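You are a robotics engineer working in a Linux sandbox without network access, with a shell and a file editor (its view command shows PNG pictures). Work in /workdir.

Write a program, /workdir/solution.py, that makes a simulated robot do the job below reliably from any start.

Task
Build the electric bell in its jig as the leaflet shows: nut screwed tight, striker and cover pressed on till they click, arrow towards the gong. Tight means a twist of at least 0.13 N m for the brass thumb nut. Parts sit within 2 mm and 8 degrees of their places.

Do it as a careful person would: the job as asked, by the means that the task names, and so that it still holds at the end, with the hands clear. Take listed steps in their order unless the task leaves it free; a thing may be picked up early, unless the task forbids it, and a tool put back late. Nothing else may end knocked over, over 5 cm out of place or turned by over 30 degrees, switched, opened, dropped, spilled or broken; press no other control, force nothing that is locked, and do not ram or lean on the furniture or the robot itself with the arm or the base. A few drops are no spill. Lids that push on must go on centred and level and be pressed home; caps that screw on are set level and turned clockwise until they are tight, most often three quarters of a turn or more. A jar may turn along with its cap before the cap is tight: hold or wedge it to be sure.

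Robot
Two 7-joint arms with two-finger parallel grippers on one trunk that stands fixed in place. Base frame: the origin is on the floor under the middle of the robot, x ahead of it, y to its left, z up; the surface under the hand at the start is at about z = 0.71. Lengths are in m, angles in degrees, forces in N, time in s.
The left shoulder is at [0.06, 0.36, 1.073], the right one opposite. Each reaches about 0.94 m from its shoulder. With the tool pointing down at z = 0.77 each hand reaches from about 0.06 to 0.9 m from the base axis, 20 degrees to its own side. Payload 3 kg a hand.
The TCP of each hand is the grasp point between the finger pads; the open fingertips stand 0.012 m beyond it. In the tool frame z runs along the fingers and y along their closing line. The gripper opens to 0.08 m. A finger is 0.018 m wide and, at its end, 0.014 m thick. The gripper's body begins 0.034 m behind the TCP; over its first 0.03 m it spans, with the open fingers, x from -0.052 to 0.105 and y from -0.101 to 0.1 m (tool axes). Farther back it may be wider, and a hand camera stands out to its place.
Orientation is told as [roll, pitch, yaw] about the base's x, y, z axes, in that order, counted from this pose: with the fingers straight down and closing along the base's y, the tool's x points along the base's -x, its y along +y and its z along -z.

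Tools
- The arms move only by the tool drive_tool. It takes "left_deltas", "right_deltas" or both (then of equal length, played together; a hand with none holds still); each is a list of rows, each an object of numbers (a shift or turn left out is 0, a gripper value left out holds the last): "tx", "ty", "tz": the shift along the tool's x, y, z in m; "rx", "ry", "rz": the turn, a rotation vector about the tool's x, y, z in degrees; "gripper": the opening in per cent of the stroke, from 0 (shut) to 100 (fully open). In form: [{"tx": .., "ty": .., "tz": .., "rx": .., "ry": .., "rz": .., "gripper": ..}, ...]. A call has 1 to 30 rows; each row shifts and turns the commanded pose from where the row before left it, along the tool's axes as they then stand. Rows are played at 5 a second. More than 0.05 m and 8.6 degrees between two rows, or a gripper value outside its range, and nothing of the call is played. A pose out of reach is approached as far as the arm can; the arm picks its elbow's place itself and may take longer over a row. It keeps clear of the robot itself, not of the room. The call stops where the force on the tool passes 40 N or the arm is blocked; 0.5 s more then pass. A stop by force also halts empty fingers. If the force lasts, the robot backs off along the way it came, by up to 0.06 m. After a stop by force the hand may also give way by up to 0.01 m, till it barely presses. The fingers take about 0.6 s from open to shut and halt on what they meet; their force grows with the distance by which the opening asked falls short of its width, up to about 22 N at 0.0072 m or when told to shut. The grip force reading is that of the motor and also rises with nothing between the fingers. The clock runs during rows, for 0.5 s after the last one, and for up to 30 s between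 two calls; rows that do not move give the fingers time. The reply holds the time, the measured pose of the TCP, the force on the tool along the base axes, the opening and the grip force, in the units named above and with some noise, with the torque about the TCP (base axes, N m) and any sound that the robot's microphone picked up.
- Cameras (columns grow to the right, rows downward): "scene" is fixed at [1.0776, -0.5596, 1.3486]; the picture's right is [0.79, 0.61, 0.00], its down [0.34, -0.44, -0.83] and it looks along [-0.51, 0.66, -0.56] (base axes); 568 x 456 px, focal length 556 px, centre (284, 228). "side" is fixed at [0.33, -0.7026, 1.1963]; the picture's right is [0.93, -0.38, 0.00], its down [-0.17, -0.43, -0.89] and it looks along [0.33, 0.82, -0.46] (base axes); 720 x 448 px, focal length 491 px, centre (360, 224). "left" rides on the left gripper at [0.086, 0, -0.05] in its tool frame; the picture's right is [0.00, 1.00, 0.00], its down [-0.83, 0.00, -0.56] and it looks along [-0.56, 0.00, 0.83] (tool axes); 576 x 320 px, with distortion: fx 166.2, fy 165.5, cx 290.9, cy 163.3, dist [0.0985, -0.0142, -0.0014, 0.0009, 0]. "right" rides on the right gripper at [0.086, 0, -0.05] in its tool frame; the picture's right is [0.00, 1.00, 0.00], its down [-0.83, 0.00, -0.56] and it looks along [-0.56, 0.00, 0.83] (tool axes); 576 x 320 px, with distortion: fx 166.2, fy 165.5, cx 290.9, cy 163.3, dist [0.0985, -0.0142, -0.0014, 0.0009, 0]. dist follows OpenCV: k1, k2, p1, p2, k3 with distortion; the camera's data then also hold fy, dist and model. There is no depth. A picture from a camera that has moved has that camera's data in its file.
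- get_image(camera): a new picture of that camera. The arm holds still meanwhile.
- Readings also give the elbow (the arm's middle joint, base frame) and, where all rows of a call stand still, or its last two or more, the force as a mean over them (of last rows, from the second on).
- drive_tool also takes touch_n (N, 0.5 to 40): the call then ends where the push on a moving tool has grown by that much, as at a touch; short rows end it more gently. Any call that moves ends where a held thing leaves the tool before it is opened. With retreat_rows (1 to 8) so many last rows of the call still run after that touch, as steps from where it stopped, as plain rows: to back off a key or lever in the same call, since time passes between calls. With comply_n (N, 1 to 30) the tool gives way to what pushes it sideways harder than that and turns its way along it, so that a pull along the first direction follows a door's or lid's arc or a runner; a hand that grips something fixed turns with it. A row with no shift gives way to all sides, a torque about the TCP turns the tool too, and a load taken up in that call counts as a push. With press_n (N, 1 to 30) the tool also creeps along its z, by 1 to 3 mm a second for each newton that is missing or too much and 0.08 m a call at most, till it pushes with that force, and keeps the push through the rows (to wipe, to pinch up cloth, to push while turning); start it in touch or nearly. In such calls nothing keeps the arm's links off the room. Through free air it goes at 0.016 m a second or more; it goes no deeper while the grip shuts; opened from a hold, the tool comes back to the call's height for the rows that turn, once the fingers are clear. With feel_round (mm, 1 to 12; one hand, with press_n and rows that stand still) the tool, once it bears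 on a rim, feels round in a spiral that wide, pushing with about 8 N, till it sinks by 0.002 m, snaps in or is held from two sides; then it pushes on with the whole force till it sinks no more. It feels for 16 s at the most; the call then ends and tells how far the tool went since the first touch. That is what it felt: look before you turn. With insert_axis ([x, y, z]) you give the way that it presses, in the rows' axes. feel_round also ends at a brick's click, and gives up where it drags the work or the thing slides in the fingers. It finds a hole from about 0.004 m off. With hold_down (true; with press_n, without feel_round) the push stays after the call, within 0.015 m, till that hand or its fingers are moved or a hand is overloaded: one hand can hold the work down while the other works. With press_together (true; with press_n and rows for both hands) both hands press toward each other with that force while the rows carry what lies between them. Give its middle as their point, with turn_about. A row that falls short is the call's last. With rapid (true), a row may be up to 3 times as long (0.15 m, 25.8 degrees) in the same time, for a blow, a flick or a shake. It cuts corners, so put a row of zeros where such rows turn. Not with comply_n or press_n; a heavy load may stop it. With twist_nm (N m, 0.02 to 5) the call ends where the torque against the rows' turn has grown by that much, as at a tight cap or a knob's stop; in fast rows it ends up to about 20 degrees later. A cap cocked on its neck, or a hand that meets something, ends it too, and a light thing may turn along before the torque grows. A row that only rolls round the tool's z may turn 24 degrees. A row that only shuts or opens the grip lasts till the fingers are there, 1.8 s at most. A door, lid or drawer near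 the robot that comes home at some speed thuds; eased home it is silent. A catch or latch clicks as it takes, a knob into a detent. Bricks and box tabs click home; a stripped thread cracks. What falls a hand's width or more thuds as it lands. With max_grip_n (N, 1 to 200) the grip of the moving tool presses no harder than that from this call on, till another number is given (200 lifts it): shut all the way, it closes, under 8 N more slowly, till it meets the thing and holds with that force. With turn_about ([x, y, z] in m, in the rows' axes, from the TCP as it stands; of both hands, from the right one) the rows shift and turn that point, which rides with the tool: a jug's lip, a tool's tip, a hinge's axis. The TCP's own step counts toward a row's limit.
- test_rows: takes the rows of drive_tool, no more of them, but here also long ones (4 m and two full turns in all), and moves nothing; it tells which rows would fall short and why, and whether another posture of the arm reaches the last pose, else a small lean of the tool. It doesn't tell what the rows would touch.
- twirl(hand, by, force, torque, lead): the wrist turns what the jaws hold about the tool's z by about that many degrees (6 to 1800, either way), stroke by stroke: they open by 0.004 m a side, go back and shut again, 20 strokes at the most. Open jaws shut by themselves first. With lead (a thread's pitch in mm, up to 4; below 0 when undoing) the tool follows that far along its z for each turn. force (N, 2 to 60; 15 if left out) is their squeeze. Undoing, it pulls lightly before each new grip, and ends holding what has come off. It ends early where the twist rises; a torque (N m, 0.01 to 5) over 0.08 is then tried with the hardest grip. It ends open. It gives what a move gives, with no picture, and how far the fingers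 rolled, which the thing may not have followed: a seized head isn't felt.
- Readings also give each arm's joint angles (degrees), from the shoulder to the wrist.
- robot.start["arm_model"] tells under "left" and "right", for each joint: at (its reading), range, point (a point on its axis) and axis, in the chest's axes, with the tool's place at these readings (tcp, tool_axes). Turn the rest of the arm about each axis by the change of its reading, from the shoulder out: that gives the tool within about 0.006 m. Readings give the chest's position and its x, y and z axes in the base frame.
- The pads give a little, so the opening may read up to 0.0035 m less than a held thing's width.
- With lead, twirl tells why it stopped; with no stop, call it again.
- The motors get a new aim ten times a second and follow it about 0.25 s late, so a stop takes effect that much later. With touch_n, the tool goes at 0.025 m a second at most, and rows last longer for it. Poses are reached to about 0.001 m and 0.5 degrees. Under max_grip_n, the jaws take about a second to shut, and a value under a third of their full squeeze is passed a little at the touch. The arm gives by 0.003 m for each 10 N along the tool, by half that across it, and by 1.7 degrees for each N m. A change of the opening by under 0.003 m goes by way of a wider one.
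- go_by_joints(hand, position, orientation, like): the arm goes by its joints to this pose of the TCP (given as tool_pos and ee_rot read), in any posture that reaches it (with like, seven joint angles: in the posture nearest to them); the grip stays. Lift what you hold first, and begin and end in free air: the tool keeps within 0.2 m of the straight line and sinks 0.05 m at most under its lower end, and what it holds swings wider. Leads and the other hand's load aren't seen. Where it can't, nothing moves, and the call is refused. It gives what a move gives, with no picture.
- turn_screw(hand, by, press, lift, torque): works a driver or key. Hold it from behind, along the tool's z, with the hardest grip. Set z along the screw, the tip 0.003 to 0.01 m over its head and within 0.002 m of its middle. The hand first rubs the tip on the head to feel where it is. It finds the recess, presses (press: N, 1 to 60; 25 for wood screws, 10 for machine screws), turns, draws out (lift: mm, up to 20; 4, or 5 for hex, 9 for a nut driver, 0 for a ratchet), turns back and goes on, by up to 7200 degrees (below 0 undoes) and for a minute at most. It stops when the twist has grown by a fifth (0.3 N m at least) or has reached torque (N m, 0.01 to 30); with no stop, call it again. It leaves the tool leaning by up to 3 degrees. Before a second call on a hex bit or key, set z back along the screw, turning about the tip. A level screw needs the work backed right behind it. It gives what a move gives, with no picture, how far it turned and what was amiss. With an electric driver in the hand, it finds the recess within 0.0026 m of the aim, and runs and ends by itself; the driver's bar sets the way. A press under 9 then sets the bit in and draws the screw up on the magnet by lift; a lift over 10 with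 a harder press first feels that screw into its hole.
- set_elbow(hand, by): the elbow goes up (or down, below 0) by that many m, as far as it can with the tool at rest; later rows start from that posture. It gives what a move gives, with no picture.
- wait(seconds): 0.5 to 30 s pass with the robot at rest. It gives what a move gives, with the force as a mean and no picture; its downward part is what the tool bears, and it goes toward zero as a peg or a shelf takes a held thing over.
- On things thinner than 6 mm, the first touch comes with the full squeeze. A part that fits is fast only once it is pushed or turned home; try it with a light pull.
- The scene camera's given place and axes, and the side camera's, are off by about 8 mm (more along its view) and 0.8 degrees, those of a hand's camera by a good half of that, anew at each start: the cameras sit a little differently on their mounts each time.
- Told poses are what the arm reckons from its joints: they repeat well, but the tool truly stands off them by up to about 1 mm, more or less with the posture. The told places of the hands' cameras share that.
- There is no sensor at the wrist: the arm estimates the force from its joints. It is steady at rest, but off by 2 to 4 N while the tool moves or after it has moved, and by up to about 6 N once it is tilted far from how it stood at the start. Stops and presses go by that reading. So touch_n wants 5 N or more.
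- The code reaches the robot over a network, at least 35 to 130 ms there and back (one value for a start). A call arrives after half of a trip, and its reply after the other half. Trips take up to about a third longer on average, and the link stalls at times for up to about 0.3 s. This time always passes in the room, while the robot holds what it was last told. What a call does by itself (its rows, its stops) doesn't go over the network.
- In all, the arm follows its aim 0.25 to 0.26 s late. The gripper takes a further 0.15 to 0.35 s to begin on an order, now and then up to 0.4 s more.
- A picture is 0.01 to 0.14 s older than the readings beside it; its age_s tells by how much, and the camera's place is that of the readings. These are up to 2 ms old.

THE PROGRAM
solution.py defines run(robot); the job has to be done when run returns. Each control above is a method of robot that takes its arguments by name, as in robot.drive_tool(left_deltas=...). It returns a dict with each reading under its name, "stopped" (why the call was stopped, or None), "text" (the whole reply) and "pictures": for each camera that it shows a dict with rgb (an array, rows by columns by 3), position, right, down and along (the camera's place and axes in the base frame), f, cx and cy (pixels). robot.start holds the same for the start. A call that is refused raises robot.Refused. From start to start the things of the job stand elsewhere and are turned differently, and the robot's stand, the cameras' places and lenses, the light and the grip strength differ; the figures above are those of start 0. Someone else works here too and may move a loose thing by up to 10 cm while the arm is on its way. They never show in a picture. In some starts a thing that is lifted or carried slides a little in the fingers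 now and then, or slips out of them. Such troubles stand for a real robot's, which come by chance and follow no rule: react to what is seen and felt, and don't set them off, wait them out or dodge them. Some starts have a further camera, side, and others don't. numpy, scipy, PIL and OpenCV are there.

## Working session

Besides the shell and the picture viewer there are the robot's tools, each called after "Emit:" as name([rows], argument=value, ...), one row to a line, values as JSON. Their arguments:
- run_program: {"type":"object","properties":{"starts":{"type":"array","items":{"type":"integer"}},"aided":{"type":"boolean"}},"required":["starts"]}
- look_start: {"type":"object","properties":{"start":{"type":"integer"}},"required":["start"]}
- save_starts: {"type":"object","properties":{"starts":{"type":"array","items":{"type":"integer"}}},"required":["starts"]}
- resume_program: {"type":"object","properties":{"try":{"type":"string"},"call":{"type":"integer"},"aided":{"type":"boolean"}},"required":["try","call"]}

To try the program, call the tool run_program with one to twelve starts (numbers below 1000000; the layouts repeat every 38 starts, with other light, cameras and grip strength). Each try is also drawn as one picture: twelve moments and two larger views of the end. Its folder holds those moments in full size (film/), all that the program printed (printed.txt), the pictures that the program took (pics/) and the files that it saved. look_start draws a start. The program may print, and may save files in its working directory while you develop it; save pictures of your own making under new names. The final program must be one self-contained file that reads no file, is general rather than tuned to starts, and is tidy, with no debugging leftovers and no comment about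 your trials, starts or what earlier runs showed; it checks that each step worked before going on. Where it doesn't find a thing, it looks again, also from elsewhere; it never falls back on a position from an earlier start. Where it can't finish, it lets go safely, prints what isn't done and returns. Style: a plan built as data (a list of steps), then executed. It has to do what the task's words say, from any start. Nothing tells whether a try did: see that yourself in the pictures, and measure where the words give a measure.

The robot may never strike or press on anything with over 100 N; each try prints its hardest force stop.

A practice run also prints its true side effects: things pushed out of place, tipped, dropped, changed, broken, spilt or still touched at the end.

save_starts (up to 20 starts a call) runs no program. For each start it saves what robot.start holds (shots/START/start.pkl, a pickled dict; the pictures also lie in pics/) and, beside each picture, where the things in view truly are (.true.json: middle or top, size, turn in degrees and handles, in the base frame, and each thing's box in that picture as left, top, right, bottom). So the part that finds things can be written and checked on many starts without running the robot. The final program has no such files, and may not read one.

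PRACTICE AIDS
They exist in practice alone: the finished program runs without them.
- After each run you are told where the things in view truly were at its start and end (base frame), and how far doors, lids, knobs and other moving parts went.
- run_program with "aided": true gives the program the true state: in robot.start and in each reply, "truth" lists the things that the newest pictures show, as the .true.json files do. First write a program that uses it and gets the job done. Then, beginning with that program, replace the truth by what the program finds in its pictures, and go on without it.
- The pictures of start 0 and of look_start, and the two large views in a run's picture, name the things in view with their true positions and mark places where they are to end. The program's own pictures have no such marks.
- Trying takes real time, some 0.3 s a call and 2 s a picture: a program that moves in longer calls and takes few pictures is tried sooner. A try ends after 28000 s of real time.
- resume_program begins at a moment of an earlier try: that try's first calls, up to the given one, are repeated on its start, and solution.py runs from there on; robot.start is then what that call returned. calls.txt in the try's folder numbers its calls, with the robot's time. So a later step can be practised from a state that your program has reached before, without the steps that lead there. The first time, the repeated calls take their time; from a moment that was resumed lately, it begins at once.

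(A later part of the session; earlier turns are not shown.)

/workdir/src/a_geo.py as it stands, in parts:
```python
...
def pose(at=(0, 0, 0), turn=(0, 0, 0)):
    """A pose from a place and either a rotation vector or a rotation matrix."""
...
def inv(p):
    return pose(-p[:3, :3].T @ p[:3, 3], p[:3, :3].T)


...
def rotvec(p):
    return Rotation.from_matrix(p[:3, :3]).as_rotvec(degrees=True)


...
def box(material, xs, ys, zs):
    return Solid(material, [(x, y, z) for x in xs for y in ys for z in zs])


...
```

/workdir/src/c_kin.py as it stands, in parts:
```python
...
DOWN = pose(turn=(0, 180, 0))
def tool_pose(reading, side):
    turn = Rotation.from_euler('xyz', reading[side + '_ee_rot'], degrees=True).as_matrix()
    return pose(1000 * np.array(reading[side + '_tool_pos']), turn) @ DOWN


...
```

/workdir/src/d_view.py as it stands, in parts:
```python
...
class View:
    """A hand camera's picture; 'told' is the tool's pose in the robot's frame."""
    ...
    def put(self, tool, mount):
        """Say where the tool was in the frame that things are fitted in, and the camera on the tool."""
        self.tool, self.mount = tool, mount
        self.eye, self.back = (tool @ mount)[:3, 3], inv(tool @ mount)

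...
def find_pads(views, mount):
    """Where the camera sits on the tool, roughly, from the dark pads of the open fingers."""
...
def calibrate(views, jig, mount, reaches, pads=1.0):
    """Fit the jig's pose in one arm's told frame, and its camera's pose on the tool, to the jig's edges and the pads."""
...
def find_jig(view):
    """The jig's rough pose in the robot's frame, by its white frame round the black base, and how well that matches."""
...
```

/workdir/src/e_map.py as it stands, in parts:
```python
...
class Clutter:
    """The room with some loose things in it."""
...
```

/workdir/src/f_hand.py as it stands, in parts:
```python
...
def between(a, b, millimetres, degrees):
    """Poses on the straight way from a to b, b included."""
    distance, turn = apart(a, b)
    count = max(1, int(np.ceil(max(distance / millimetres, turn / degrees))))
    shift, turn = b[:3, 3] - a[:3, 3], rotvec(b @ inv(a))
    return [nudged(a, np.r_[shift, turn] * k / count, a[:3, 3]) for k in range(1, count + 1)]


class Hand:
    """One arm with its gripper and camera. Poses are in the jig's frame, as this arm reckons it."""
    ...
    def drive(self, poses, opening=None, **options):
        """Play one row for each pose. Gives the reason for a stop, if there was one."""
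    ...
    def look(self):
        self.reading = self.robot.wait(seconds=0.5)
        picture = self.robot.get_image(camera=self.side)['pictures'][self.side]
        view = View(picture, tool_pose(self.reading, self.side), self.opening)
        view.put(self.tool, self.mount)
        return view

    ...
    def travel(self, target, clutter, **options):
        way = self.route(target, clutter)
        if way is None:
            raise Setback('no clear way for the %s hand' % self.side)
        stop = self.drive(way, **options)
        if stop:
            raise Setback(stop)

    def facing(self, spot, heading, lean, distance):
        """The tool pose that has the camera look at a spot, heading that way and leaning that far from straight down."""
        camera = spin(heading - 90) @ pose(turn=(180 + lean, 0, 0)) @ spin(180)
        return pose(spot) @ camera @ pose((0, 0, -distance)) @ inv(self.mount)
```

View /workdir/start0/pics/000_scene.png

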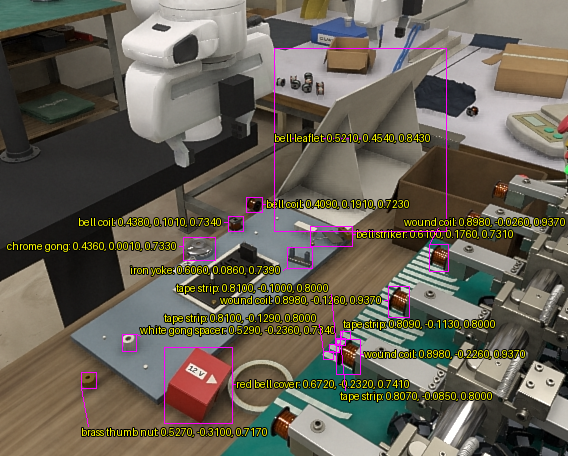

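```bash
cd /workdir && cat dev/build.sh dev/mont.py dev/vis0.py dev/pfit.py dev/xlib.py && cat tab.txt | head -100; ls runs/006_start21 runs/007_start0
```

```text
#!/bin/bash
# build.sh [extra files...] : concatenate src into solution.py
cd /workdir; python3 - "$@" <<'P'
import sys,glob
fs=sorted(glob.glob('src/[a-z]_*.py'))+sys.argv[1:]
open('solution.py','w').write('\n\n'.join(open(f).read().rstrip('\n')+'\n' for f in fs))
P
import sys,cv2,numpy as np,glob
# mont.py out cols scale w h gamma files...
out,cols,sc,w,h,g=sys.argv[1],int(sys.argv[2]),float(sys.argv[3]),int(sys.argv[4]),int(sys.argv[5]),float(sys.argv[6])
ims=[]
for f in sys.argv[7:]:
    cx,cy=291,163
    if '@' in f:
        f,c=f.split('@'); cx,cy=map(int,c.split(','))
    im=cv2.imread(f)
    if w: im=cv2.getRectSubPix(im,(w,h),(cx-.5,cy-.5))
    im=cv2.resize(im,None,fx=sc,fy=sc,interpolation=cv2.INTER_CUBIC)
    im=(255*(im/255.)**g).astype(np.uint8)
    cv2.putText(im,f.split('/')[-1][:-4],(3,16),0,.55,(0,255,255),1)
    ims.append(im)
while len(ims)%cols: ims.append(ims[0]*0)
cv2.imwrite(out,np.vstack([np.hstack(ims[i:i+cols]) for i in range(0,len(ims),cols)]))
import sys,pickle,glob,os
sys.path.insert(0,'/workdir/src'); sys.path.insert(0,'/workdir/dev')
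from a_geo import *
from scipy.optimize import least_squares
from xlib import rpy2R,CAMP,CAMR
np.set_printoptions(precision=2,suppress=True,linewidth=160)
class V:
    def __init__(s,p,name=''):
        s.name=name; s.rgb=p['rgb']; s.p=p
        s.told=pose(np.array(p['position'])*1000,Rotation.from_matrix(np.c_[p['right'],p['down'],p['along']]).as_matrix())
        s.cam=s.told; s.f=np.array([p['f'],p['fy']]); s.c=np.array([p['cx'],p['cy']]); s.k=p['dist']
        im=cv2.GaussianBlur(s.rgb.astype(np.float32),(0,0),0.6)
        s.gx=cv2.Sobel(im,cv2.CV_32F,1,0,ksize=3)/8; s.gy=cv2.Sobel(im,cv2.CV_32F,0,1,ksize=3)/8
    def proj(s,P,cam=None,dc=0):
        q=carry(inv(s.cam if cam is None else cam),P)
        z=np.maximum(q[...,2],1); x=q[...,0]/z; y=q[...,1]/z; r=np.minimum(x*x+y*y,5)
        k1,k2,p1,p2,k3=s.k; g=1+r*(k1+r*k2)
        return np.stack([x*g+2*p1*x*y+p2*(r+2*x*x),y*g+p1*(r+2*y*y)+2*p2*x*y],-1)*s.f+s.c+dc
    def rays(s,uv):
        K=np.array([[s.f[0],0,s.c[0]],[0,s.f[1],s.c[1]],[0,0,1]])
        n=cv2.undistortPointsIter(np.array(uv,float).reshape(-1,1,2),K,s.k,None,None,(3,50,1e-9)).reshape(-1,2)
        return unit(np.c_[n,np.ones(len(n))]@s.cam[:3,:3].T)
    def samp(s,im,uv): return cv2.remap(im,uv[...,0].astype(np.float32),uv[...,1].astype(np.float32),cv2.INTER_CUBIC)
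    def match(s,P,T,rng,sign=None):
        uv=s.proj(P); t=unit(s.proj(P+T*0.05)-uv); n=np.c_[-t[:,1],t[:,0]]
        o=np.arange(-rng-.5,rng+.51,0.5)
        q=uv[:,None]+o[None,:,None]*n[:,None]
        g=s.samp(s.gx,q)*n[:,0,None,None]+s.samp(s.gy,q)*n[:,1,None,None]
        m=norm(g)/1.73 if sign is None else np.maximum(g.mean(-1)*sign,0)
        pk=(m[:,1:-1]>=m[:,:-2])&(m[:,1:-1]>m[:,2:])
        sc=pk*m[:,1:-1]*np.exp(-0.5*(o[1:-1]/(rng*0.8))**2)
        i=sc.argmax(1)+1; a=np.arange(len(i))
        d=o[i]+0.5*np.clip(0.5*(m[a,i-1]-m[a,i+1])/np.minimum(m[a,i-1]-2*m[a,i]+m[a,i+1],-1e-6),-1,1)
        ok=(sc.max(1)>1.0)&(uv[:,0]>4)&(uv[:,0]<571)&(uv[:,1]>4)&(uv[:,1]<315)
        return uv+n*d[:,None],n,ok*np.minimum(m[a,i]/8,1)
def load(f):
    r=pickle.load(open(f,'rb')); return V(list(r['pictures'].values())[0],os.path.basename(f)[:-4])
def ortho(v,F,xs,ys,z,res=0.2):
    X,Y=np.meshgrid(np.arange(*xs,res),np.arange(ys[1],ys[0],-res))
    return v.samp(v.rgb,v.proj(carry(F,np.stack([X,Y,X*0+z],-1))))
def overlay(v,items,sc=5,size=(100,90),c=None,g=0.7):
    uvs=[]
    for sh,T in items:
        i=sh.edges(carry(inv(T),v.cam[:3,3])); uvs.append(v.proj(carry(T,sh.points[i])))
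    if c is None: c=(uvs[0].min(0)+uvs[0].max(0))/2
    o=np.array(c)-np.array(size)/2
    im=cv2.warpAffine(v.rgb,np.array([[sc,0,-o[0]*sc],[0,sc,-o[1]*sc]],float),(int(size[0]*sc),int(size[1]*sc)),flags=cv2.INTER_CUBIC)
    im=(255*(im/255.)**g).astype(np.uint8)[:,:,::-1].copy()
    for uv in uvs:
        for u in (uv-o)*sc: cv2.circle(im,(int(u[0]*16),int(u[1]*16)),14,(0,255,0),-1,cv2.LINE_AA,4)
    cv2.putText(im,v.name,(3,14),0,.5,(0,255,255),1)
    return im
def sheet(ims,cols,out='/workdir/pics/m.png'):
    ims=list(ims)
    while len(ims)%cols: ims.append(ims[0]*0)
    cv2.imwrite(out,np.vstack([np.hstack(ims[i:i+cols]) for i in range(0,len(ims),cols)]))
from vis0 import *
import a_geo
def bary(sh):
    off=np.cumsum([0]+[len(s.corners) for s in sh.solids]); out=[]
    for p,st,o in zip(sh.points,sh.steps,sh.owner):
        C=sh.solids[o].corners; d=unit(st); t=(C-p)@d; on=np.flatnonzero(norm(C-p-t[:,None]*d)<1e-4)
        a=on[t[on].argmin()];b=on[t[on].argmax()]
        out.append((off[o]+a,off[o]+b,-t[a]/(t[b]-t[a])))
    out=np.array(out); return out[:,0].astype(int),out[:,1].astype(int),out[:,2:]
FING=[box('f',(-10,10),(s*39,s*56),(-8,13)) for s in(1,-1)]+[Solid('f',[(x,s*y,z) for x in(-12,12) for y,z in((42,-8),(57,-8),(42,-40),(75,-40))]) for s in(1,-1)]+[box('f',(-35,35),(-100,100),(-90,-34))]
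NOM=pose(CAMP*1000,Rotation.from_matrix(CAMR).as_matrix())
class Ob:
    def __init__(s,fn,par,T,views,fix=(),prior=1.0,sig=(30,)*6,sp=1.2):
        s.fn,s.par,s.T,s.views,s.sig,s.sp=fn,dict(par),T,views,np.array(sig,float),sp; s.par0=dict(par); s.free=[k for k in par if k not in fix]; s.prior=prior; s.T0=T
    def shape(s): return Shape(s.fn(**s.par),s.sp)
def fit(obs,rngs,vsig=(0.4,0.1),freeview=True,verbose=True,occ=()):
    views=list({id(v):v for o in obs for v in o.views}.values())
    for v in views:
        if not hasattr(v,'cam0'): v.cam0=v.cam; v.dx=np.zeros(6)
    vi={id(v):6*i for i,v in enumerate(views)}; n=6*len(views); oi=[]
    for o in obs: oi.append(n); n+=6+len(o.free)
    for rng in rngs:
        H=np.zeros((n,n)); g=np.zeros(n); st=[]
        shs=[o.shape() for o in obs]
        for o,i0,sh in zip(obs,oi,shs):
            dP=[]
            if o.free:
                a,b,t=bary(sh)
                for k in o.free:
                    C=np.vstack([s.corners for s in o.fn(**{**o.par,k:o.par[k]+0.01})]); dP.append(((C[a]*(1-t)+C[b]*t)-sh.points)/0.01@o.T[:3,:3].T)
            rs=[]
            for v in o.views:
                eye=v.cam[:3,3]; ids=sh.edges(carry(inv(o.T),eye)); P=carry(o.T,sh.points[ids])
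                tool=v.told@inv(NOM); ok=~hidden(FING,carry(inv(tool),P),carry(inv(tool),eye))
                for o2,sh2 in list(zip(obs,shs))+list(occ):
                    if o2 is not o: ok&=~hidden(sh2.solids,carry(inv(o2.T),P),carry(inv(o2.T),eye))
                q=carry(inv(v.cam),P); ok&=(q[:,2]>20)&(norm(q[:,:2])<1.7*q[:,2])
                ids=ids[ok];P=P[ok]
                if len(ids)<3: continue
                S=sh.steps[ids]@o.T[:3,:3].T
                uv,nn,w=v.match(P,unit(S),rng); u0=v.proj(P)
                w=w*np.minimum(norm(v.proj(P+S)-u0)/2,1)
                r=((u0-uv)*nn).sum(1); G=np.stack([((v.proj(P+e*0.01)-u0)*nn).sum(1)/0.01 for e in np.eye(3)],1)
                w=w/(1+(r/max(rng/3,0.4))**2)/0.6**2; rs.append(r[w>0])
                Jm=np.c_[-G,-np.radians(np.cross(P-eye,G)),G,np.radians(np.cross(P-o.T[:3,3],G))]
                if dP: Jm=np.c_[Jm,np.stack([(d[ids]*G).sum(1) for d in dP],1)]
                ix=np.r_[vi[id(v)]+np.arange(6),i0+np.arange(6+len(dP))]
                H[np.ix_(ix,ix)]+=Jm.T@(Jm*w[:,None]); g[ix]+=Jm.T@(w*r)
            st.append(round(float(np.median(np.abs(np.concatenate(rs)))),2))
            ix=i0+np.arange(6); H[ix,ix]+=1/o.sig**2+0.05; g[ix]+=np.r_[o.T[:3,3]-o.T0[:3,3],rotvec(o.T@inv(o.T0))]/o.sig**2
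            for j,k in enumerate(o.free): H[i0+6+j,i0+6+j]+=1/o.prior**2; g[i0+6+j]+=(o.par[k]-o.par0[k])/o.prior**2
        sg=np.repeat(vsig,3) if freeview else np.full(6,1e-4)
        for v in views:
            ix=vi[id(v)]+np.arange(6); H[ix,ix]+=1/sg**2; g[ix]+=(v.dx/sg**2 if freeview else 0)
        d=-np.linalg.solve(H,g)
        for v in views:
            e=d[vi[id(v)]:][:6]; v.dx=v.dx+e; v.cam=pose(v.cam[:3,3]+e[:3],(pose(turn=e[3:])@v.cam)[:3,:3])
        for o,i0 in zip(obs,oi):
            e=d[i0:i0+6]; o.T=pose(o.T[:3,3]+e[:3],(pose(turn=e[3:])@o.T)[:3,:3])
            for j,k in enumerate(o.free): o.par[k]+=d[i0+6+j]
    if verbose:
        print('res',st)
        for o in obs: print(o.fn.__name__,o.T[:3,3],rotvec(o.T),{k:round(float(o.par[k]),2) for k in o.free})
def rr(a,b,r,n=5): return [(sx*(a-r+r*np.cos(t)),sy*(b-r+r*np.sin(t))) for sx in(1,-1) for sy in(1,-1) for t in np.linspace(0,np.pi/2,n)]
def frame(a=83.6,b=48.6,ia=76,ib=41,h=6.5,A=250,B=100,lx0=-35,lx1=35,ly0=-93,ly1=-80):
    return [box('w',(-a,a),(s*ib,s*b),(0,h)) for s in(1,-1)]+[box('w',(s*ia,s*a),(-b+.03,b-.03),(0,h-.03)) for s in(1,-1)]+[box('b',(-A,A),(-B,B),(-15,0)),box('w',(lx0,lx1),(ly0,ly1),(0,.1))]
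def base(h=8,px0=-63,px1=-51,py=15,ph=38,nx=-57,ny=9,nr=2,nh=45,sx=36,sr=3,sh=26,tr=2.5,th=39,tx=68,ty=32,tR=4,tH=9.5,kx=-30,ki=6.3,ko=9,kyi=23.3,kyo=26,ky0=10,kh=12,gx0=-63,gx1=-15,gy=30,gr=1.5,gh=12):
    S=[box('k',(-75,75),(-40,40),(0,h)),box('k',(px0,px1),(-py,py),(h,ph)),lathe('s',[(sr,h),(sr,sh)],(sx,0),12),lathe('s',[(tr,sh),(tr,th)],(sx,0),12)]
    for s in(1,-1):
        S+=[lathe('s',[(nr,ph),(nr,nh)],(nx,s*ny),12),lathe('y',[(tR,h),(tR,tH)],(tx,s*ty),12),box('k',(kx-ko+.03,kx+ko-.03),(s*kyi,s*kyo),(h,kh-.03))]
        S+=[box('k',(kx+q*ki,kx+q*ko),(s*ky0,s*(kyo-.03)),(h,kh)) for q in(1,-1)]
        S+=[lathe('k',[(gr,h),(gr,gh)],(gx,s*gy),8) for gx in(gx0,gx1)]
    return S
def yoke(a=6,b=23,h=6,y=15,px=3.7,py=3.7,h1=26,h2=29,c=1.2):
    return [box('s',(-a,a),(-b,b),(0,h))]+[Solid('i',[(i*(px-d),s*y+j*(py-d),z) for i in(1,-1) for j in(1,-1) for d,z in((0,h),(0,h1),(c,h2))]) for s in(1,-1)]
def coil(a=13,b=12,r=7,t=1.5,H=19,wa=10.5,wb=9.5,wr=6,la=12,lb=6,ha=4,hb=4):
    return [prism('k',rr(a,b,r),(0,t)),prism('k',rr(a,b,r),(H-t,H)),prism('c',rr(wa,wb,wr),(t,H-t)),box('l',(-la,la),(-lb,lb),(H,H+.05)),box('k',(-ha,ha),(-hb,hb),(H,H+.1))]
def spacer(r=9,h=18,ri=4.2): return [lathe('w',[(r,0),(r,h)]),lathe('k',[(ri,h),(ri,h+.05)])]
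def nut(r=10,h=14,c=1.5,ch=1.5): return [lathe('y',[(r,0),(r,h-ch),(r-c,h)])]
def gong(r=29,h0=7,r1=27,h1=11,h2=14.5,h3=16.5,H=17,ri=3.7): return [lathe('g',[(r,0),(r,h0),(r1,h1),(19,h2),(10,h3),(ri+1,H)],sides=36),lathe('k',[(ri,H),(ri,H+.05)],sides=16)]
def striker(a=6,b=15,h=9,hy=9,hr=2.2,lw=6,lz=3,x0=13,x1=37,pw=21,z0=2,z1=4,wx=68,wz=3,bx=70,bz=-8,br=3.5):
    ball=[(br*np.cos(t)+1e-3,bz+br*np.sin(t)) for t in np.radians([-90,-54,-18,18,54,90])]
    return [box('y',(-a,a),(-b,b),(0,h)),box('s',(a,x0),(-lw,lw),(lz-.2,lz+.2)),box('s',(x0,x1),(-pw,pw),(z0,z1)),box('s',(x1,wx),(-.6,.6),(wz-.6,wz+.6)),lathe('y',ball,(bx,0),12)]+[lathe('k',[(hr,h),(hr,h+.05)],(0,s*hy),12) for s in(1,-1)]
def cover(a=29,b=34.5,h=47,l0=-21,l1=7,lw=7,t0=12,t1=24,tw=8,sw=3.5,sh=35):
    return [box('r',(-a,a),(-b,b),(0,h)),box('w',(l0,l1),(-lw,lw),(h,h+.05)),prism('w',[(t0,tw),(t0,-tw),(t1,0)],(h,h+.05)),box('k',(a,a+.05),(-sw,sw),(0,sh))]
import inspect
def defs(fn): return {k:float(p.default) for k,p in inspect.signature(fn).parameters.items()}
import numpy as np, cv2, json, pickle
from scipy.spatial.transform import Rotation as Rot
R0=np.diag([-1.,1,-1])
def rpy2R(r): return Rot.from_euler('xyz',r,degrees=True).as_matrix()@R0
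def R2rpy(R): return Rot.from_matrix(R@R0).as_euler('xyz',degrees=True)
CAMP=np.array([0.086,0,-0.05]); CAMR=np.array([[0,1,0],[-0.8274,0,-0.5616],[-0.5616,0,0.8274]]).T
def tool_for_cam(eye,target,down):
    z=np.array(target,float)-eye; z/=np.linalg.norm(z)
    y=np.array(down,float); y-=z*(y@z); y/=np.linalg.norm(y)
    C=np.c_[np.cross(y,z),y,z]
    R=Rot.from_matrix(C@CAMR.T).as_matrix()
    return np.array(eye)-R@CAMP,R
class X:
    def __init__(s,robot):
        s.r=robot; s.last=robot.start; s.n=0
    def pose(s,h): return np.array(s.last[h+'_tool_pos']),rpy2R(s.last[h+'_ee_rot'])
    def rows(s,h,p,R,step=0.045,ang=8,grip=None):
        p0,Ra=s.pose(h)
        rv=Rot.from_matrix(Ra.T@R).as_rotvec(degrees=True)
        n=int(max(1,np.ceil(np.linalg.norm(p-p0)/step),np.ceil(np.linalg.norm(rv)/ang)))
        rows=[];Rc=Ra
        for i in range(n):
            t=Rc.T@((p-p0)/n); r=rv/n
            rows.append(dict(tx=t[0],ty=t[1],tz=t[2],rx=r[0],ry=r[1],rz=r[2]))
            Rc=Rc@Rot.from_rotvec(r,degrees=True).as_matrix()
        rows=[{k:float(v) for k,v in r.items()} for r in rows]
        if grip is not None: rows[0]['gripper']=grip
        return rows
    def move(s,h,p,R,step=0.045,ang=8,grip=None,**kw):
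        rows=s.rows(h,np.array(p,float),R,step,ang,grip)
        for i in range(0,len(rows),30):
            s.last=s.r.drive_tool(**{h+'_deltas':rows[i:i+30]},**kw)
            if s.last['stopped']: print('stopped',s.last['stopped']); break
        q,Q=s.pose(h)
        print(h,'err mm',np.round((q-p)*1000,1),'deg',np.round(Rot.from_matrix(Q@R.T).as_rotvec(degrees=True),2),'F',s.last[h+'_wrist_force'],'J',s.last[h+'_joint angles'],'t',s.last['time'],list(s.last.get('pictures',{})))
        return s.last
    def drive(s,h,rows,**kw):
        s.last=s.r.drive_tool(**{h+'_deltas':rows},**kw); return s.last
    def shot(s,cam,name):
        r=s.r.get_image(camera=cam)
        p=r['pictures'][cam]
        cv2.imwrite(name+'.png',p['rgb'][:,:,::-1])
        pickle.dump(r,open(name+'.pkl','wb'))
        return r
    def truth(s,name,r=None):
        return [t for t in (r or s.r.start)['truth'] if t['name']==name]
['bell board', 'bell coil', 'bell leaflet', 'bell striker', 'black bell base', 'brass thumb nut', 'broken bobbin', 'brown scrap box', 'chrome gong', 'emergency stop knob', 'iron yoke', 'red bell cover', 'red stop button', 'started masking tape roll', 'tape strip', 'tape strip end', 'tape strip length', 'turret clamp lever', 'white gong spacer', 'wound coil']
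== bell board
1 [0.485, -0.027, 0.724] [0.5, 0.2, 0.028] -90.0 0 [0.71, 0.738] 
2 [0.635, 0.073, 0.724] [0.5, 0.2, 0.028] -90.0 0 [0.71, 0.738] 
3 [0.585, 0.073, 0.724] [0.5, 0.2, 0.028] -90.0 0 [0.71, 0.738] 
7 [0.585, -0.027, 0.724] [0.5, 0.2, 0.028] -90.0 0 [0.71, 0.738] 
10 [0.535, 0.073, 0.724] [0.5, 0.2, 0.028] -90.0 0 [0.71, 0.738] 
11 [0.635, -0.127, 0.724] [0.5, 0.2, 0.028] -90.0 0 [0.71, 0.738] 
12 [0.585, -0.127, 0.724] [0.5, 0.2, 0.028] -90.0 0 [0.71, 0.738] 
16 [0.585, -0.077, 0.724] [0.5, 0.2, 0.028] -90.0 0 [0.71, 0.738] 
17 [0.585, -0.027, 0.724] [0.5, 0.2, 0.028] -90.0 0 [0.71, 0.738] 
18 [0.485, 0.073, 0.724] [0.5, 0.2, 0.028] -90.0 0 [0.71, 0.738] 
21 [0.535, -0.027, 0.724] [0.5, 0.2, 0.028] -90.0 0 [0.71, 0.738] 
25 [0.585, -0.077, 0.724] [0.5, 0.2, 0.028] -90.0 0 [0.71, 0.738] 
26 [0.635, -0.027, 0.724] [0.5, 0.2, 0.028] -90.0 0 [0.71, 0.738] 
29 [0.535, -0.077, 0.724] [0.5, 0.2, 0.028] -90.0 0 [0.71, 0.738] 
33 [0.585, 0.073, 0.724] [0.5, 0.2, 0.028] -90.0 0 [0.71, 0.738] 
35 [0.535, -0.027, 0.724] [0.5, 0.2, 0.028] -90.0 0 [0.71, 0.738] 
36 [0.435, -0.127, 0.724] [0.5, 0.2, 0.028] -90.0 0 [0.71, 0.738] 
37 [0.635, -0.027, 0.724] [0.5, 0.2, 0.028] -90.0 0 [0.71, 0.738] 
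39 [0.485, -0.027, 0.724] [0.5, 0.2, 0.028] -90.0 0 [0.71, 0.738] 
== bell coil
0 [0.438, 0.101, 0.734] [0.026, 0.024, 0.019] -102.0 0 [0.725, 0.744] 
0 [0.409, 0.191, 0.723] [0.026, 0.024, 0.019] 89.0 90 [0.706, 0.741] 
1 [0.416, -0.065, 0.734] [0.026, 0.024, 0.019] -82.0 0 [0.725, 0.744] 
1 [0.557, -0.112, 0.734] [0.026, 0.024, 0.019] 73.0 0 [0.725, 0.744] 
2 [0.548, 0.08, 0.734] [0.026, 0.024, 0.019] 131.0 0 [0.725, 0.744] 
2 [0.689, 0.312, 0.734] [0.026, 0.024, 0.019] 24.0 0 [0.725, 0.744] 
3 [0.466, -0.023, 0.719] [0.026, 0.024, 0.019] 120.0 0 [0.71, 0.729] 
3 [0.631, 0.177, 0.734] [0.026, 0.024, 0.019] 11.0 0 [0.725, 0.744] 
4 [0.522, 0.002, 0.734] [0.026, 0.024, 0.019] 157.0 0 [0.725, 0.744] 
4 [0.358, 0.008, 0.723] [0.026, 0.024, 0.019] 83.0 90 [0.706, 0.741] 
5 [0.619, 0.107, 0.719] [0.026, 0.024, 0.019] -32.0 0 [0.71, 0.729] 
5 [0.359, 0.115, 0.723] [0.026, 0.024, 0.019] 74.0 90 [0.706, 0.741] 
6 [0.422, -0.088, 0.726] [0.026, 0.024, 0.019] -47.0 46 [0.707, 0.746] 
6 [0.445, 0.09, 0.734] [0.026, 0.024, 0.019] 16.0 0 [0.725, 0.744] 
7 [0.568, 0.088, 0.734] [0.026, 0.024, 0.019] 103.0 0 [0.725, 0.744] 
7 [0.622, 0.196, 0.734] [0.026, 0.024, 0.019] -61.0 0 [0.725, 0.744] 
8 [0.315, 0.257, 0.722] [0.026, 0.024, 0.019] -86.0 90 [0.71, 0.734] 
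8 [0.529, 0.157, 0.734] [0.026, 0.024, 0.019] 83.0 0 [0.725, 0.744] 
9 [0.722, 0.193, 0.722] [0.026, 0.024, 0.019] 78.0 90 [0.71, 0.734] 
9 [0.677, -0.001, 0.734] [0.026, 0.024, 0.019] -143.0 0 [0.725, 0.744] 
10 [0.465, 0.023, 0.734] [0.026, 0.024, 0.019] 25.0 0 [0.725, 0.744] 
10 [0.614, 0.101, 0.734] [0.026, 0.024, 0.019] -10.0 0 [0.725, 0.744] 
11 [0.54, 0.068, 0.734] [0.026, 0.024, 0.019] 11.0 0 [0.725, 0.744] 
11 [0.754, -0.121, 0.719] [0.026, 0.024, 0.019] -36.0 0 [0.71, 0.729] 
12 [0.707, 0.001, 0.719] [0.026, 0.024, 0.019] -29.0 0 [0.71, 0.729] 
12 [0.503, -0.072, 0.734] [0.026, 0.024, 0.019] 113.0 0 [0.725, 0.744] 
13 [0.365, 0.135, 0.719] [0.026, 0.024, 0.019] -47.0 0 [0.71, 0.729] 
13 [0.37, -0.158, 0.726] [0.026, 0.024, 0.019] 41.0 37 [0.708, 0.744] 
14 [0.711, -0.036, 0.723] [0.026, 0.024, 0.019] 177.0 90 [0.71, 0.736] 
14 [0.513, -0.118, 0.734] [0.026, 0.024, 0.019] 128.0 0 [0.725, 0.744] 
15 [0.558, 0.172, 0.734] [0.026, 0.024, 0.019] -6.0 0 [0.725, 0.744] 
15 [0.553, 0.029, 0.734] [0.026, 0.024, 0.019] 123.0 0 [0.725, 0.744] 
16 [0.679, -0.049, 0.734] [0.026, 0.024, 0.019] -113.0 0 [0.725, 0.744] 
16 [0.722, 0.014, 0.719] [0.026, 0.024, 0.019] -179.0 0 [0.71, 0.729] 
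17 [0.47, -0.003, 0.719] [0.026, 0.024, 0.019] -64.0 0 [0.71, 0.729] 
17 [0.469, 0.183, 0.719] [0.026, 0.024, 0.019] 143.0 0 [0.71, 0.729] 
18 [0.389, 0.174, 0.734] [0.026, 0.024, 0.019] -155.0 0 [0.725, 0.744] 
18 [0.48, 0.296, 0.734] [0.026, 0.024, 0.019] -174.0 0 [0.725, 0.744] 
19 [0.757, -0.11, 0.723] [0.026, 0.024, 0.019] 38.0 19 [0.709, 0.738] 
19 [0.618, 0.272, 0.734] [0.026, 0.024, 0.019] -95.0 0 [0.725, 0.744] 
20 [0.474, 0.117, 0.734] [0.026, 0.024, 0.019] 144.0 0 [0.725, 0.744] 
20 [0.62, 0.014, 0.719] [0.026, 0.024, 0.019] -31.0 0 [0.71, 0.729] 
21 [0.658, 0.146, 0.719] [0.026, 0.024, 0.019] 136.0 0 [0.71, 0.729] 
21 [0.582, 0.138, 0.734] [0.026, 0.024, 0.019] -87.0 0 [0.725, 0.744] 
22 [0.49, -0.155, 0.734] [0.026, 0.024, 0.019] 10.0 0 [0.725, 0.744] 
22 [0.565, -0.102, 0.734] [0.026, 0.024, 0.019] 35.0 0 [0.725, 0.744] 
23 [0.611, -0.074, 0.734] [0.026, 0.024, 0.019] -87.0 0 [0.725, 0.744] 
23 [0.415, 0.001, 0.719] [0.026, 0.024, 0.019] 9.0 0 [0.71, 0.729] 
24 [0.367, 0.279, 0.719] [0.026, 0.024, 0.019] -171.0 0 [0.71, 0.729] 
24 [0.367, 0.322, 0.719] [0.026, 0.024, 0.019] -77.0 0 [0.71, 0.729] 
25 [0.721, 0.085, 0.723] [0.026, 0.024, 0.019] -95.0 90 [0.706, 0.741] 
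25 [0.494, 0.116, 0.734] [0.026, 0.024, 0.019] 38.0 0 [0.725, 0.744] 
26 [0.52, 0.079, 0.722] [0.026, 0.024, 0.019] -112.0 90 [0.71, 0.734] 
26 [0.757, 0.128, 0.719] [0.026, 0.024, 0.019] -137.0 0 [0.71, 0.729] 
27 [0.53, 0.102, 0.734] [0.026, 0.024, 0.019] 125.0 0 [0.725, 0.744] 
27 [0.355, 0.021, 0.734] [0.026, 0.024, 0.019] -176.0 0 [0.725, 0.744] 
28 [0.308, -0.051, 0.723] [0.026, 0.024, 0.019] -76.0 90 [0.706, 0.741] 
28 [0.463, 0.212, 0.734] [0.026, 0.024, 0.019] -71.0 0 [0.725, 0.744] 
29 [0.548, 0.149, 0.734] [0.026, 0.024, 0.019] -69.0 0 [0.725, 0.744] 
29 [0.658, 0.141, 0.722] [0.026, 0.024, 0.019] 77.0 90 [0.71, 0.734] 
30 [0.665, 0.049, 0.719] [0.026, 0.024, 0.019] -75.0 0 [0.71, 0.729] 
30 [0.563, -0.201, 0.734] [0.026, 0.024, 0.019] -60.0 0 [0.725, 0.744] 
31 [0.485, 0.257, 0.734] [0.026, 0.024, 0.019] 55.0 0 [0.725, 0.744] 
31 [0.628, 0.084, 0.734] [0.026, 0.024, 0.019] -112.0 0 [0.725, 0.744] 
32 [0.619, 0.054, 0.734] [0.026, 0.024, 0.019] 6.0 0 [0.725, 0.744] 
32 [0.449, 0.132, 0.734] [0.026, 0.024, 0.019] -115.0 0 [0.725, 0.744] 
33 [0.534, 0.322, 0.734] [0.026, 0.024, 0.019] -50.0 0 [0.725, 0.744] 
33 [0.544, 0.248, 0.734] [0.026, 0.024, 0.019] 83.0 0 [0.725, 0.744] 
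34 [0.309, 0.13, 0.722] [0.026, 0.024, 0.019] 113.0 90 [0.71, 0.734] 
34 [0.377, 0.221, 0.734] [0.026, 0.024, 0.019] 21.0 0 [0.725, 0.744] 
35 [0.438, 0.13, 0.734] [0.026, 0.024, 0.019] -95.0 0 [0.725, 0.744] 
35 [0.437, 0.037, 0.734] [0.026, 0.024, 0.019] -81.0 0 [0.725, 0.744] 
36 [0.313, -0.027, 0.723] [0.026, 0.024, 0.019] -113.0 90 [0.706, 0.741] 
36 [0.439, 0.003, 0.734] [0.026, 0.024, 0.019] -170.0 0 [0.725, 0.744] 
37 [0.514, -0.007, 0.719] [0.026, 0.024, 0.019] 162.0 0 [0.71, 0.729] 
37 [0.776, 0.209, 0.722] [0.026, 0.024, 0.019] -69.0 90 [0.71, 0.734] 
38 [0.438, 0.101, 0.734] [0.026, 0.024, 0.019] -102.0 0 [0.725, 0.744] 
38 [0.409, 0.191, 0.723] [0.026, 0.024, 0.019] 89.0 90 [0.706, 0.741] 
runs/006_start21:
base0.pkl
base0.png
base1.pkl
base1.png
base2.pkl
base2.png
base3.pkl
base3.png
base4.pkl
base4.png
base5.pkl
base5.png
base6.pkl
base6.png
base7.pkl
base7.png
base8.pkl
base8.png
base9.pkl
base9.png
calls.txt
coil0.pkl
coil0.png
coil1.pkl
coil1.png
coil2.pkl
coil2.png
cover0.pkl
cover0.png
cover1.pkl
cover1.png
cover2.pkl
cover2.png
cover3.pkl
cover3.png
cover4.pkl
cover4.png
film
film.png
gong0.pkl
gong0.png
gong1.pkl
gong1.png
gong2.pkl
gong2.png
nut0.pkl
nut0.png
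nut1.pkl
nut1.png
ov0.pkl
ov0.png
pics
printed.txt
solution.py
spacer0.pkl
spacer0.png
spacer1.pkl
spacer1.png
striker0.pkl
striker0.png
striker1.pkl
striker1.png
striker2.pkl
striker2.png
striker3.pkl
striker3.png
striker4.pkl
striker4.png
yoke0.pkl
yoke0.png
yoke1.pkl
yoke1.png
yoke2.pkl
yoke2.png
yoke3.pkl
yoke3.png

runs/007_start0:
calls.txt
film
film.png
g0.pkl
g0.png
g1.pkl
g1.png
g2.pkl
g2.png
g3.pkl
g3.png
g4.pkl
g4.png
g5.pkl
g5.png
g6.pkl
g6.png
g7.pkl
g7.png
g8.pkl
g8.png
pics
printed.txt
solution.py
```

```bash
cd /workdir && python3 dev/mont.py pics/m.png 3 1 0 0 0.8 runs/006_start21/{ov0,base0,base3,base6,coil0,gong0,striker0,yoke0,cover0}.png
```

```text
(no output)
```

View /workdir/pics/m.png

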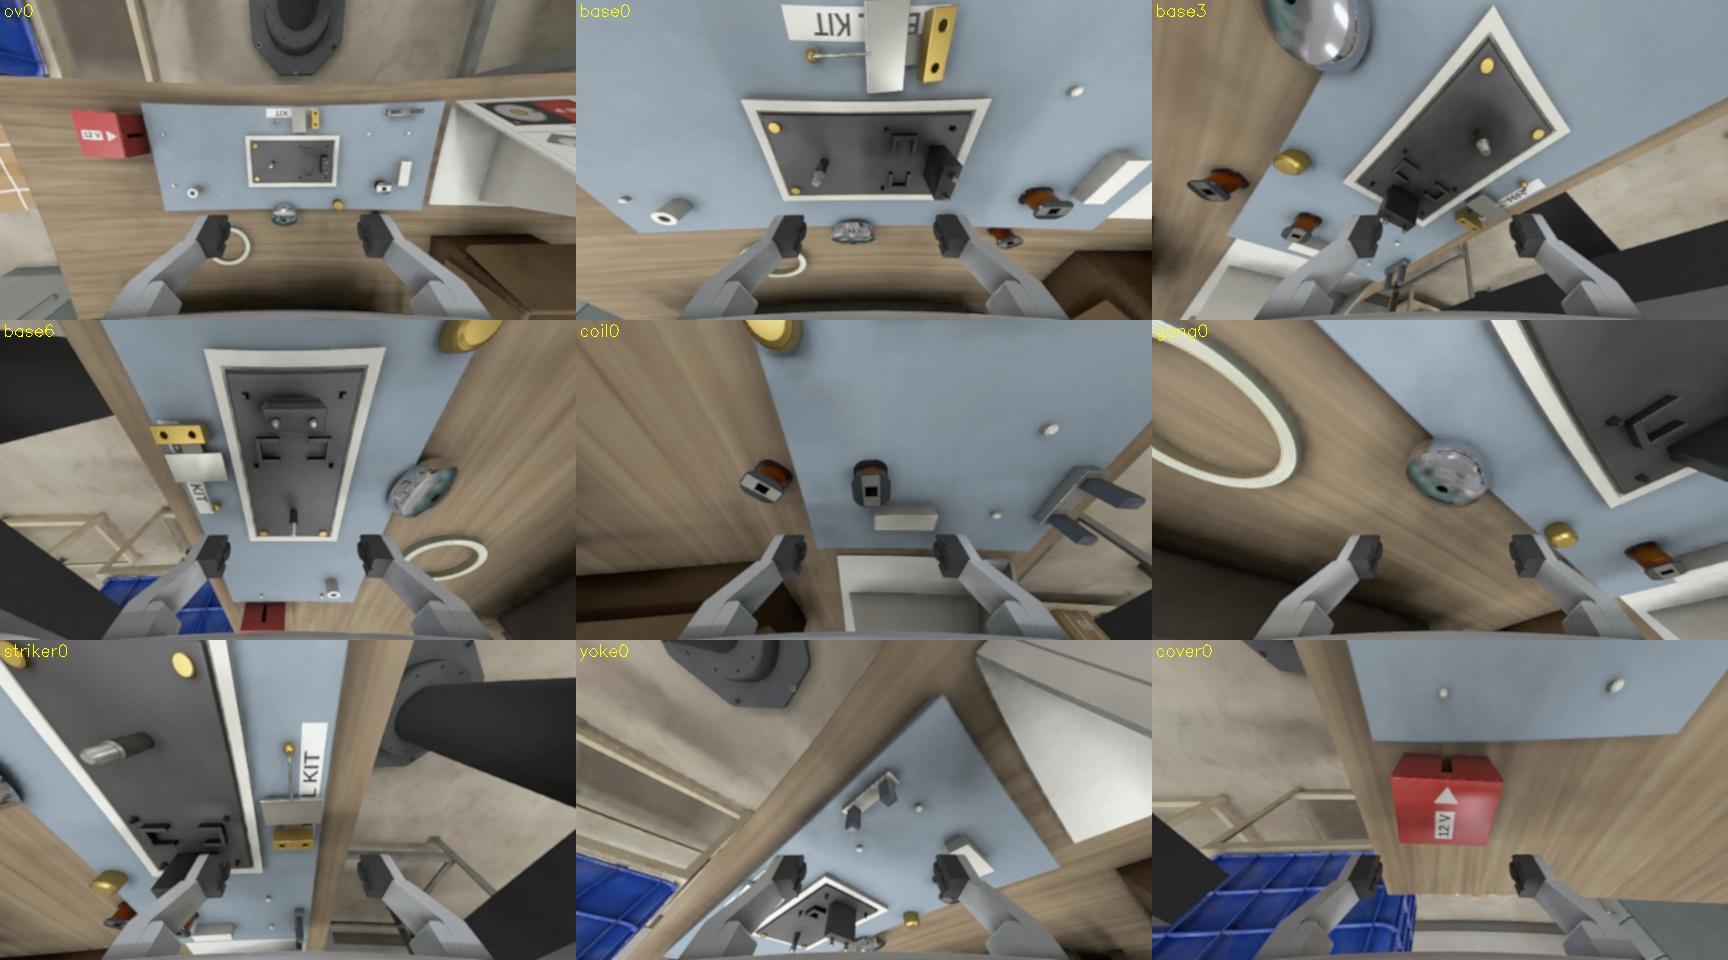

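```bash
cd /workdir && cat > dev/rec.py <<'E'
import pickle, time
np.set_printoptions(precision=2, suppress=True, linewidth=160)
_count = [0]
_look = Hand.look
def _saved(self):
    self.reading = self.robot.wait(seconds=0.5)
    r = self.robot.get_image(camera=self.side)
    picture = r['pictures'][self.side]
    view = View(picture, tool_pose(self.reading, self.side), self.opening)
    view.put(self.tool, self.mount)
    view.truth = r.get('truth'); view.n = _count[0]
    pickle.dump(dict(picture=picture, told=view.told, opening=view.opening, side=self.side, jig=self.jig, mount=self.mount, truth=r.get('truth'), tag=getattr(self, 'tag', '')), open('v%03d.pkl' % _count[0], 'wb'))
    _count[0] += 1
    return view
Hand.look = _saved
E
cat > dev/x3.py <<'E'
PARK = {'left': pose((250, 620, 1100), (0, 0, 40)) @ DOWN, 'right': pose((300, -620, 1100), (0, 0, -40)) @ DOWN}
def run(robot):
    hands = {s: Hand(robot, s) for s in ('left', 'right')}
    found = []
    for s, h in hands.items():
        v = View(robot.start['pictures'][s], h.aim, h.opening)
        found.append(find_jig(v)); print(s, found[-1][0], found[-1][1][:3, 3], rotvec(found[-1][1]))
    jig = max(found, key=lambda f: f[0])[1]
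    clutter = Clutter([box('x', (-300, 350), (-150, 200), (0, 60))])
    for s in ('right', 'left'):
        h, o = hands[s], hands['left' if s == 'right' else 'right']
        h.jig = jig if s == 'right' else o.jig
        o.drive(between(o.goal, inv(o.jig) @ PARK[o.side], 45, 8))
        print('parked', o.joints, o.reading['stopped'])
        views = []
        for heading, lean, dist in [(90, 20, 300), (90, 34, 190), (30, 20, 170), (150, 20, 170), (90, 5, 170), (60, 50, 200), (120, 50, 200), (0, 34, 150), (180, 34, 150)]:
            t = time.time()
            try:
                h.travel(h.facing((0, 0, 0), heading, lean, dist), clutter)
            except Setback as e:
                print('skip', heading, e); continue
            views.append(h.look())
            if len(views) == 1:
                sc, h.jig = find_jig(views[0]); print('jig', sc, h.jig[:3, 3], rotvec(h.jig))
            print(heading, lean, h.joints, round(time.time() - t, 1), h.reading['time'])
        m0 = h.mount
        m = find_pads(views, h.mount); print('pads', (inv(m0) @ m)[:3, 3])
        h.jig, h.mount, q = calibrate(views, h.jig, m, (8, 6, 4, 3, 2, 1.5, 1.5))
        print('cal', q, h.jig[:3, 3], rotvec(h.jig), h.mount[:3, 3], rotvec(inv(m0) @ h.mount))
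        for x in (-170, 0, 170):
            for y in (-50, 80):
                try:
                    h.travel(h.facing((x, y, 0), 90, 10, 210), clutter)
                    h.look()
                except Setback as e:
                    print('skip', x, y, e)
E
dev/build.sh dev/rec.py dev/x3.py && python3 -c "import solution"
```

```text
(no output)
```

Emit:
run_program(starts=[0], aided=true)

```text
start 0: the program ran to its end; ended at 126 s after 77 calls; force stops 0; side effects: none; picture: runs/008_start0/film.png
truly, at the start (base frame, m): iron yoke middle [0.606, 0.086, 0.739], turned -81.0 degrees; bell coil middle [0.438, 0.101, 0.734], turned -102.0 degrees; bell coil middle [0.409, 0.191, 0.723], turned 89.0 degrees; white gong spacer middle [0.529, -0.236, 0.734], turned 45.0 degrees; chrome gong middle [0.436, 0.001, 0.733], turned -83.0 degrees; brass thumb nut middle [0.527, -0.31, 0.717], turned 106.0 degrees; bell striker middle [0.61, 0.176, 0.731], turned -115.0 degrees; red bell cover middle [0.672, -0.232, 0.741], turned 14.0 degrees; wound coil middle [0.898, -0.126, 0.937], turned -90.0 degrees; bell leaflet middle [0.521, 0.454, 0.843], turned -92.0 degrees; wound coil middle [0.898, -0.226, 0.937], turned -90.0 degrees; wound coil middle [0.898, -0.026, 0.937], turned -90.0 degrees; tape strip middle [0.81, -0.129, 0.8], turned -87.0 degrees; tape strip middle [0.809, -0.113, 0.8], turned -87.0 degrees; tape strip middle [0.81, -0.1, 0.8], turned -86.0 degrees; tape strip middle [0.807, -0.085, 0.8], turned -86.0 degrees
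truly, at the end (base frame, m): iron yoke middle [0.606, 0.086, 0.739], turned -81.0 degrees; bell coil middle [0.438, 0.101, 0.734], turned -102.0 degrees; bell coil middle [0.409, 0.191, 0.723], turned 89.0 degrees; white gong spacer middle [0.529, -0.236, 0.734], turned 45.0 degrees; chrome gong middle [0.436, 0.001, 0.733], turned -83.0 degrees; brass thumb nut middle [0.527, -0.31, 0.717], turned 106.0 degrees; bell striker middle [0.61, 0.176, 0.731], turned -115.0 degrees; red bell cover middle [0.672, -0.232, 0.741], turned 14.0 degrees; black bell base middle [0.535, -0.027, 0.747], turned -90.0 degrees; bell board middle [0.535, -0.027, 0.724], turned -90.0 degrees; started masking tape roll middle [0.726, -0.166, 0.714], turned -90.0 degrees; tape strip middle [0.808, -0.203, 0.8], turned -85.0 degrees; tape strip middle [0.807, -0.225, 0.8], turned -85.0 degrees; tape strip middle [0.81, -0.129, 0.8], turned -87.0 degrees; tape strip length middle [0.82, -0.202, 0.8], turned to -0.1 degrees (shut 0.0, open 110.0); tape strip length middle [0.82, -0.224, 0.8], turned to -0.1 degrees (shut 0.0, open 110.0)
truly, parts that move: tape strip length turns from 0 (shut) to 110 (open) degrees: -0.1 at the start, -0.1 to -0.1 on the way, -0.1 at the end; tape strip length turns from 0 (shut) to 110 (open) degrees: -0.1 at the start, -0.1 to -0.1 on the way, -0.1 at the end; tape strip length turns from 0 (shut) to 110 (open) degrees: 0.1 at the start, 0.1 to 0.1 on the way, 0.1 at the end
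left 0.623701274394989 [538. -26. 725.] [  0.   0. -90.]
right 0.40511566400527954 [536. -26. 725.] [  0.   0. -90.]
parked [-30.9 -45.7 -19.4 152.5 -14.7  71.8  -0.2] None
jig 0.5285119414329529 [538. -26. 725.] [  0.   0. -90.]
90 20 [ 23.   17.3  11.9 115.    5.1  59.8  31.6] 6.7 7.0
90 34 [ 27.6  25.2   7.9 123.6  -5.7  31.7  39.6] 4.4 9.8
30 20 [ 24.9  29.3   6.9 119.9  20.2  32.4  73.5] 6.6 13.9
150 20 [ 21.9  36.9  15.9 104.8 -18.7  54.1 -11.2] 7.4 18.8
90 5 [19.4 46.7 11.7 87.5  5.7 72.1 26.6] 6.1 23.2
60 50 [ 49.1  24.2  -7.7 127.1 -26.9  26.5  96. ] 5.7 28.0
120 50 [ 22.3  20.6   8.1 139.6 -31.6   4.8  30.9] 6.4 32.8
0 34 [ 51.9  32.3 -16.2 119.6  17.4  30.4 113.2] 7.6 39.5
180 34 [ 22.8  32.5  11.8 118.  -13.   30.6 -45.8] 10.0 47.5
pads [-2.2  -2.98  4.02]
cal 0.5938590179153341 [534.84 -27.29 725.66] [ -0.04   0.08 -90.01] [ 85.89   0.26 -45.31] [0.27 0.17 0.13]
skip -170 -50 no clear way for the right hand
skip -170 80 no clear way for the right hand
parked [-14.7 -41.8 -28.2 148.3 -19.1  70.9   9.7] None
jig 0.6477079391479492 [538. -28. 725.] [  0.   0. -90.]
90 20 [ 15.7  23.4  25.  108.   -0.5  61.7  40.1] 8.4 73.8
90 34 [ 22.7  30.5  17.5 115.9 -15.   36.1  50. ] 3.1 76.7
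30 20 [ 19.4  43.5  24.6  95.7 -25.   60.1  -4.8] 4.2 80.4
150 20 [ 21.4  33.9  14.8 113.8  11.5  32.7  83.8] 6.8 86.1
90 5 [15.4 53.6 23.5 79.  -3.  74.6 35.4] 5.0 89.8
60 50 [ 24.2  24.3  11.3 132.7 -38.1   9.5  40.6] 6.6 94.0
120 50 [ 47.7  29.   -1.9 118.4 -27.9  31.8  99.6] 5.6 97.9
0 34 [ 11.5  40.1  28.1 110.  -30.2  37.5 -31.6] 10.6 105.2
180 34 [ 59.   37.3 -20.  111.6  21.6  34.6 114.7] 10.1 112.9
pads [ 1.01 -5.12 -4.2 ]
cal 0.626886029003562 [534.82 -26.95 725.56] [ -0.03   0.04 -90.1 ] [ 90.54   0.58 -51.71] [-0.2  -0.16 -0.03]
skip -170 -50 no clear way for the left hand
skip -170 80 no clear way for the left hand
skip 170 80 no clear way for the left hand
```

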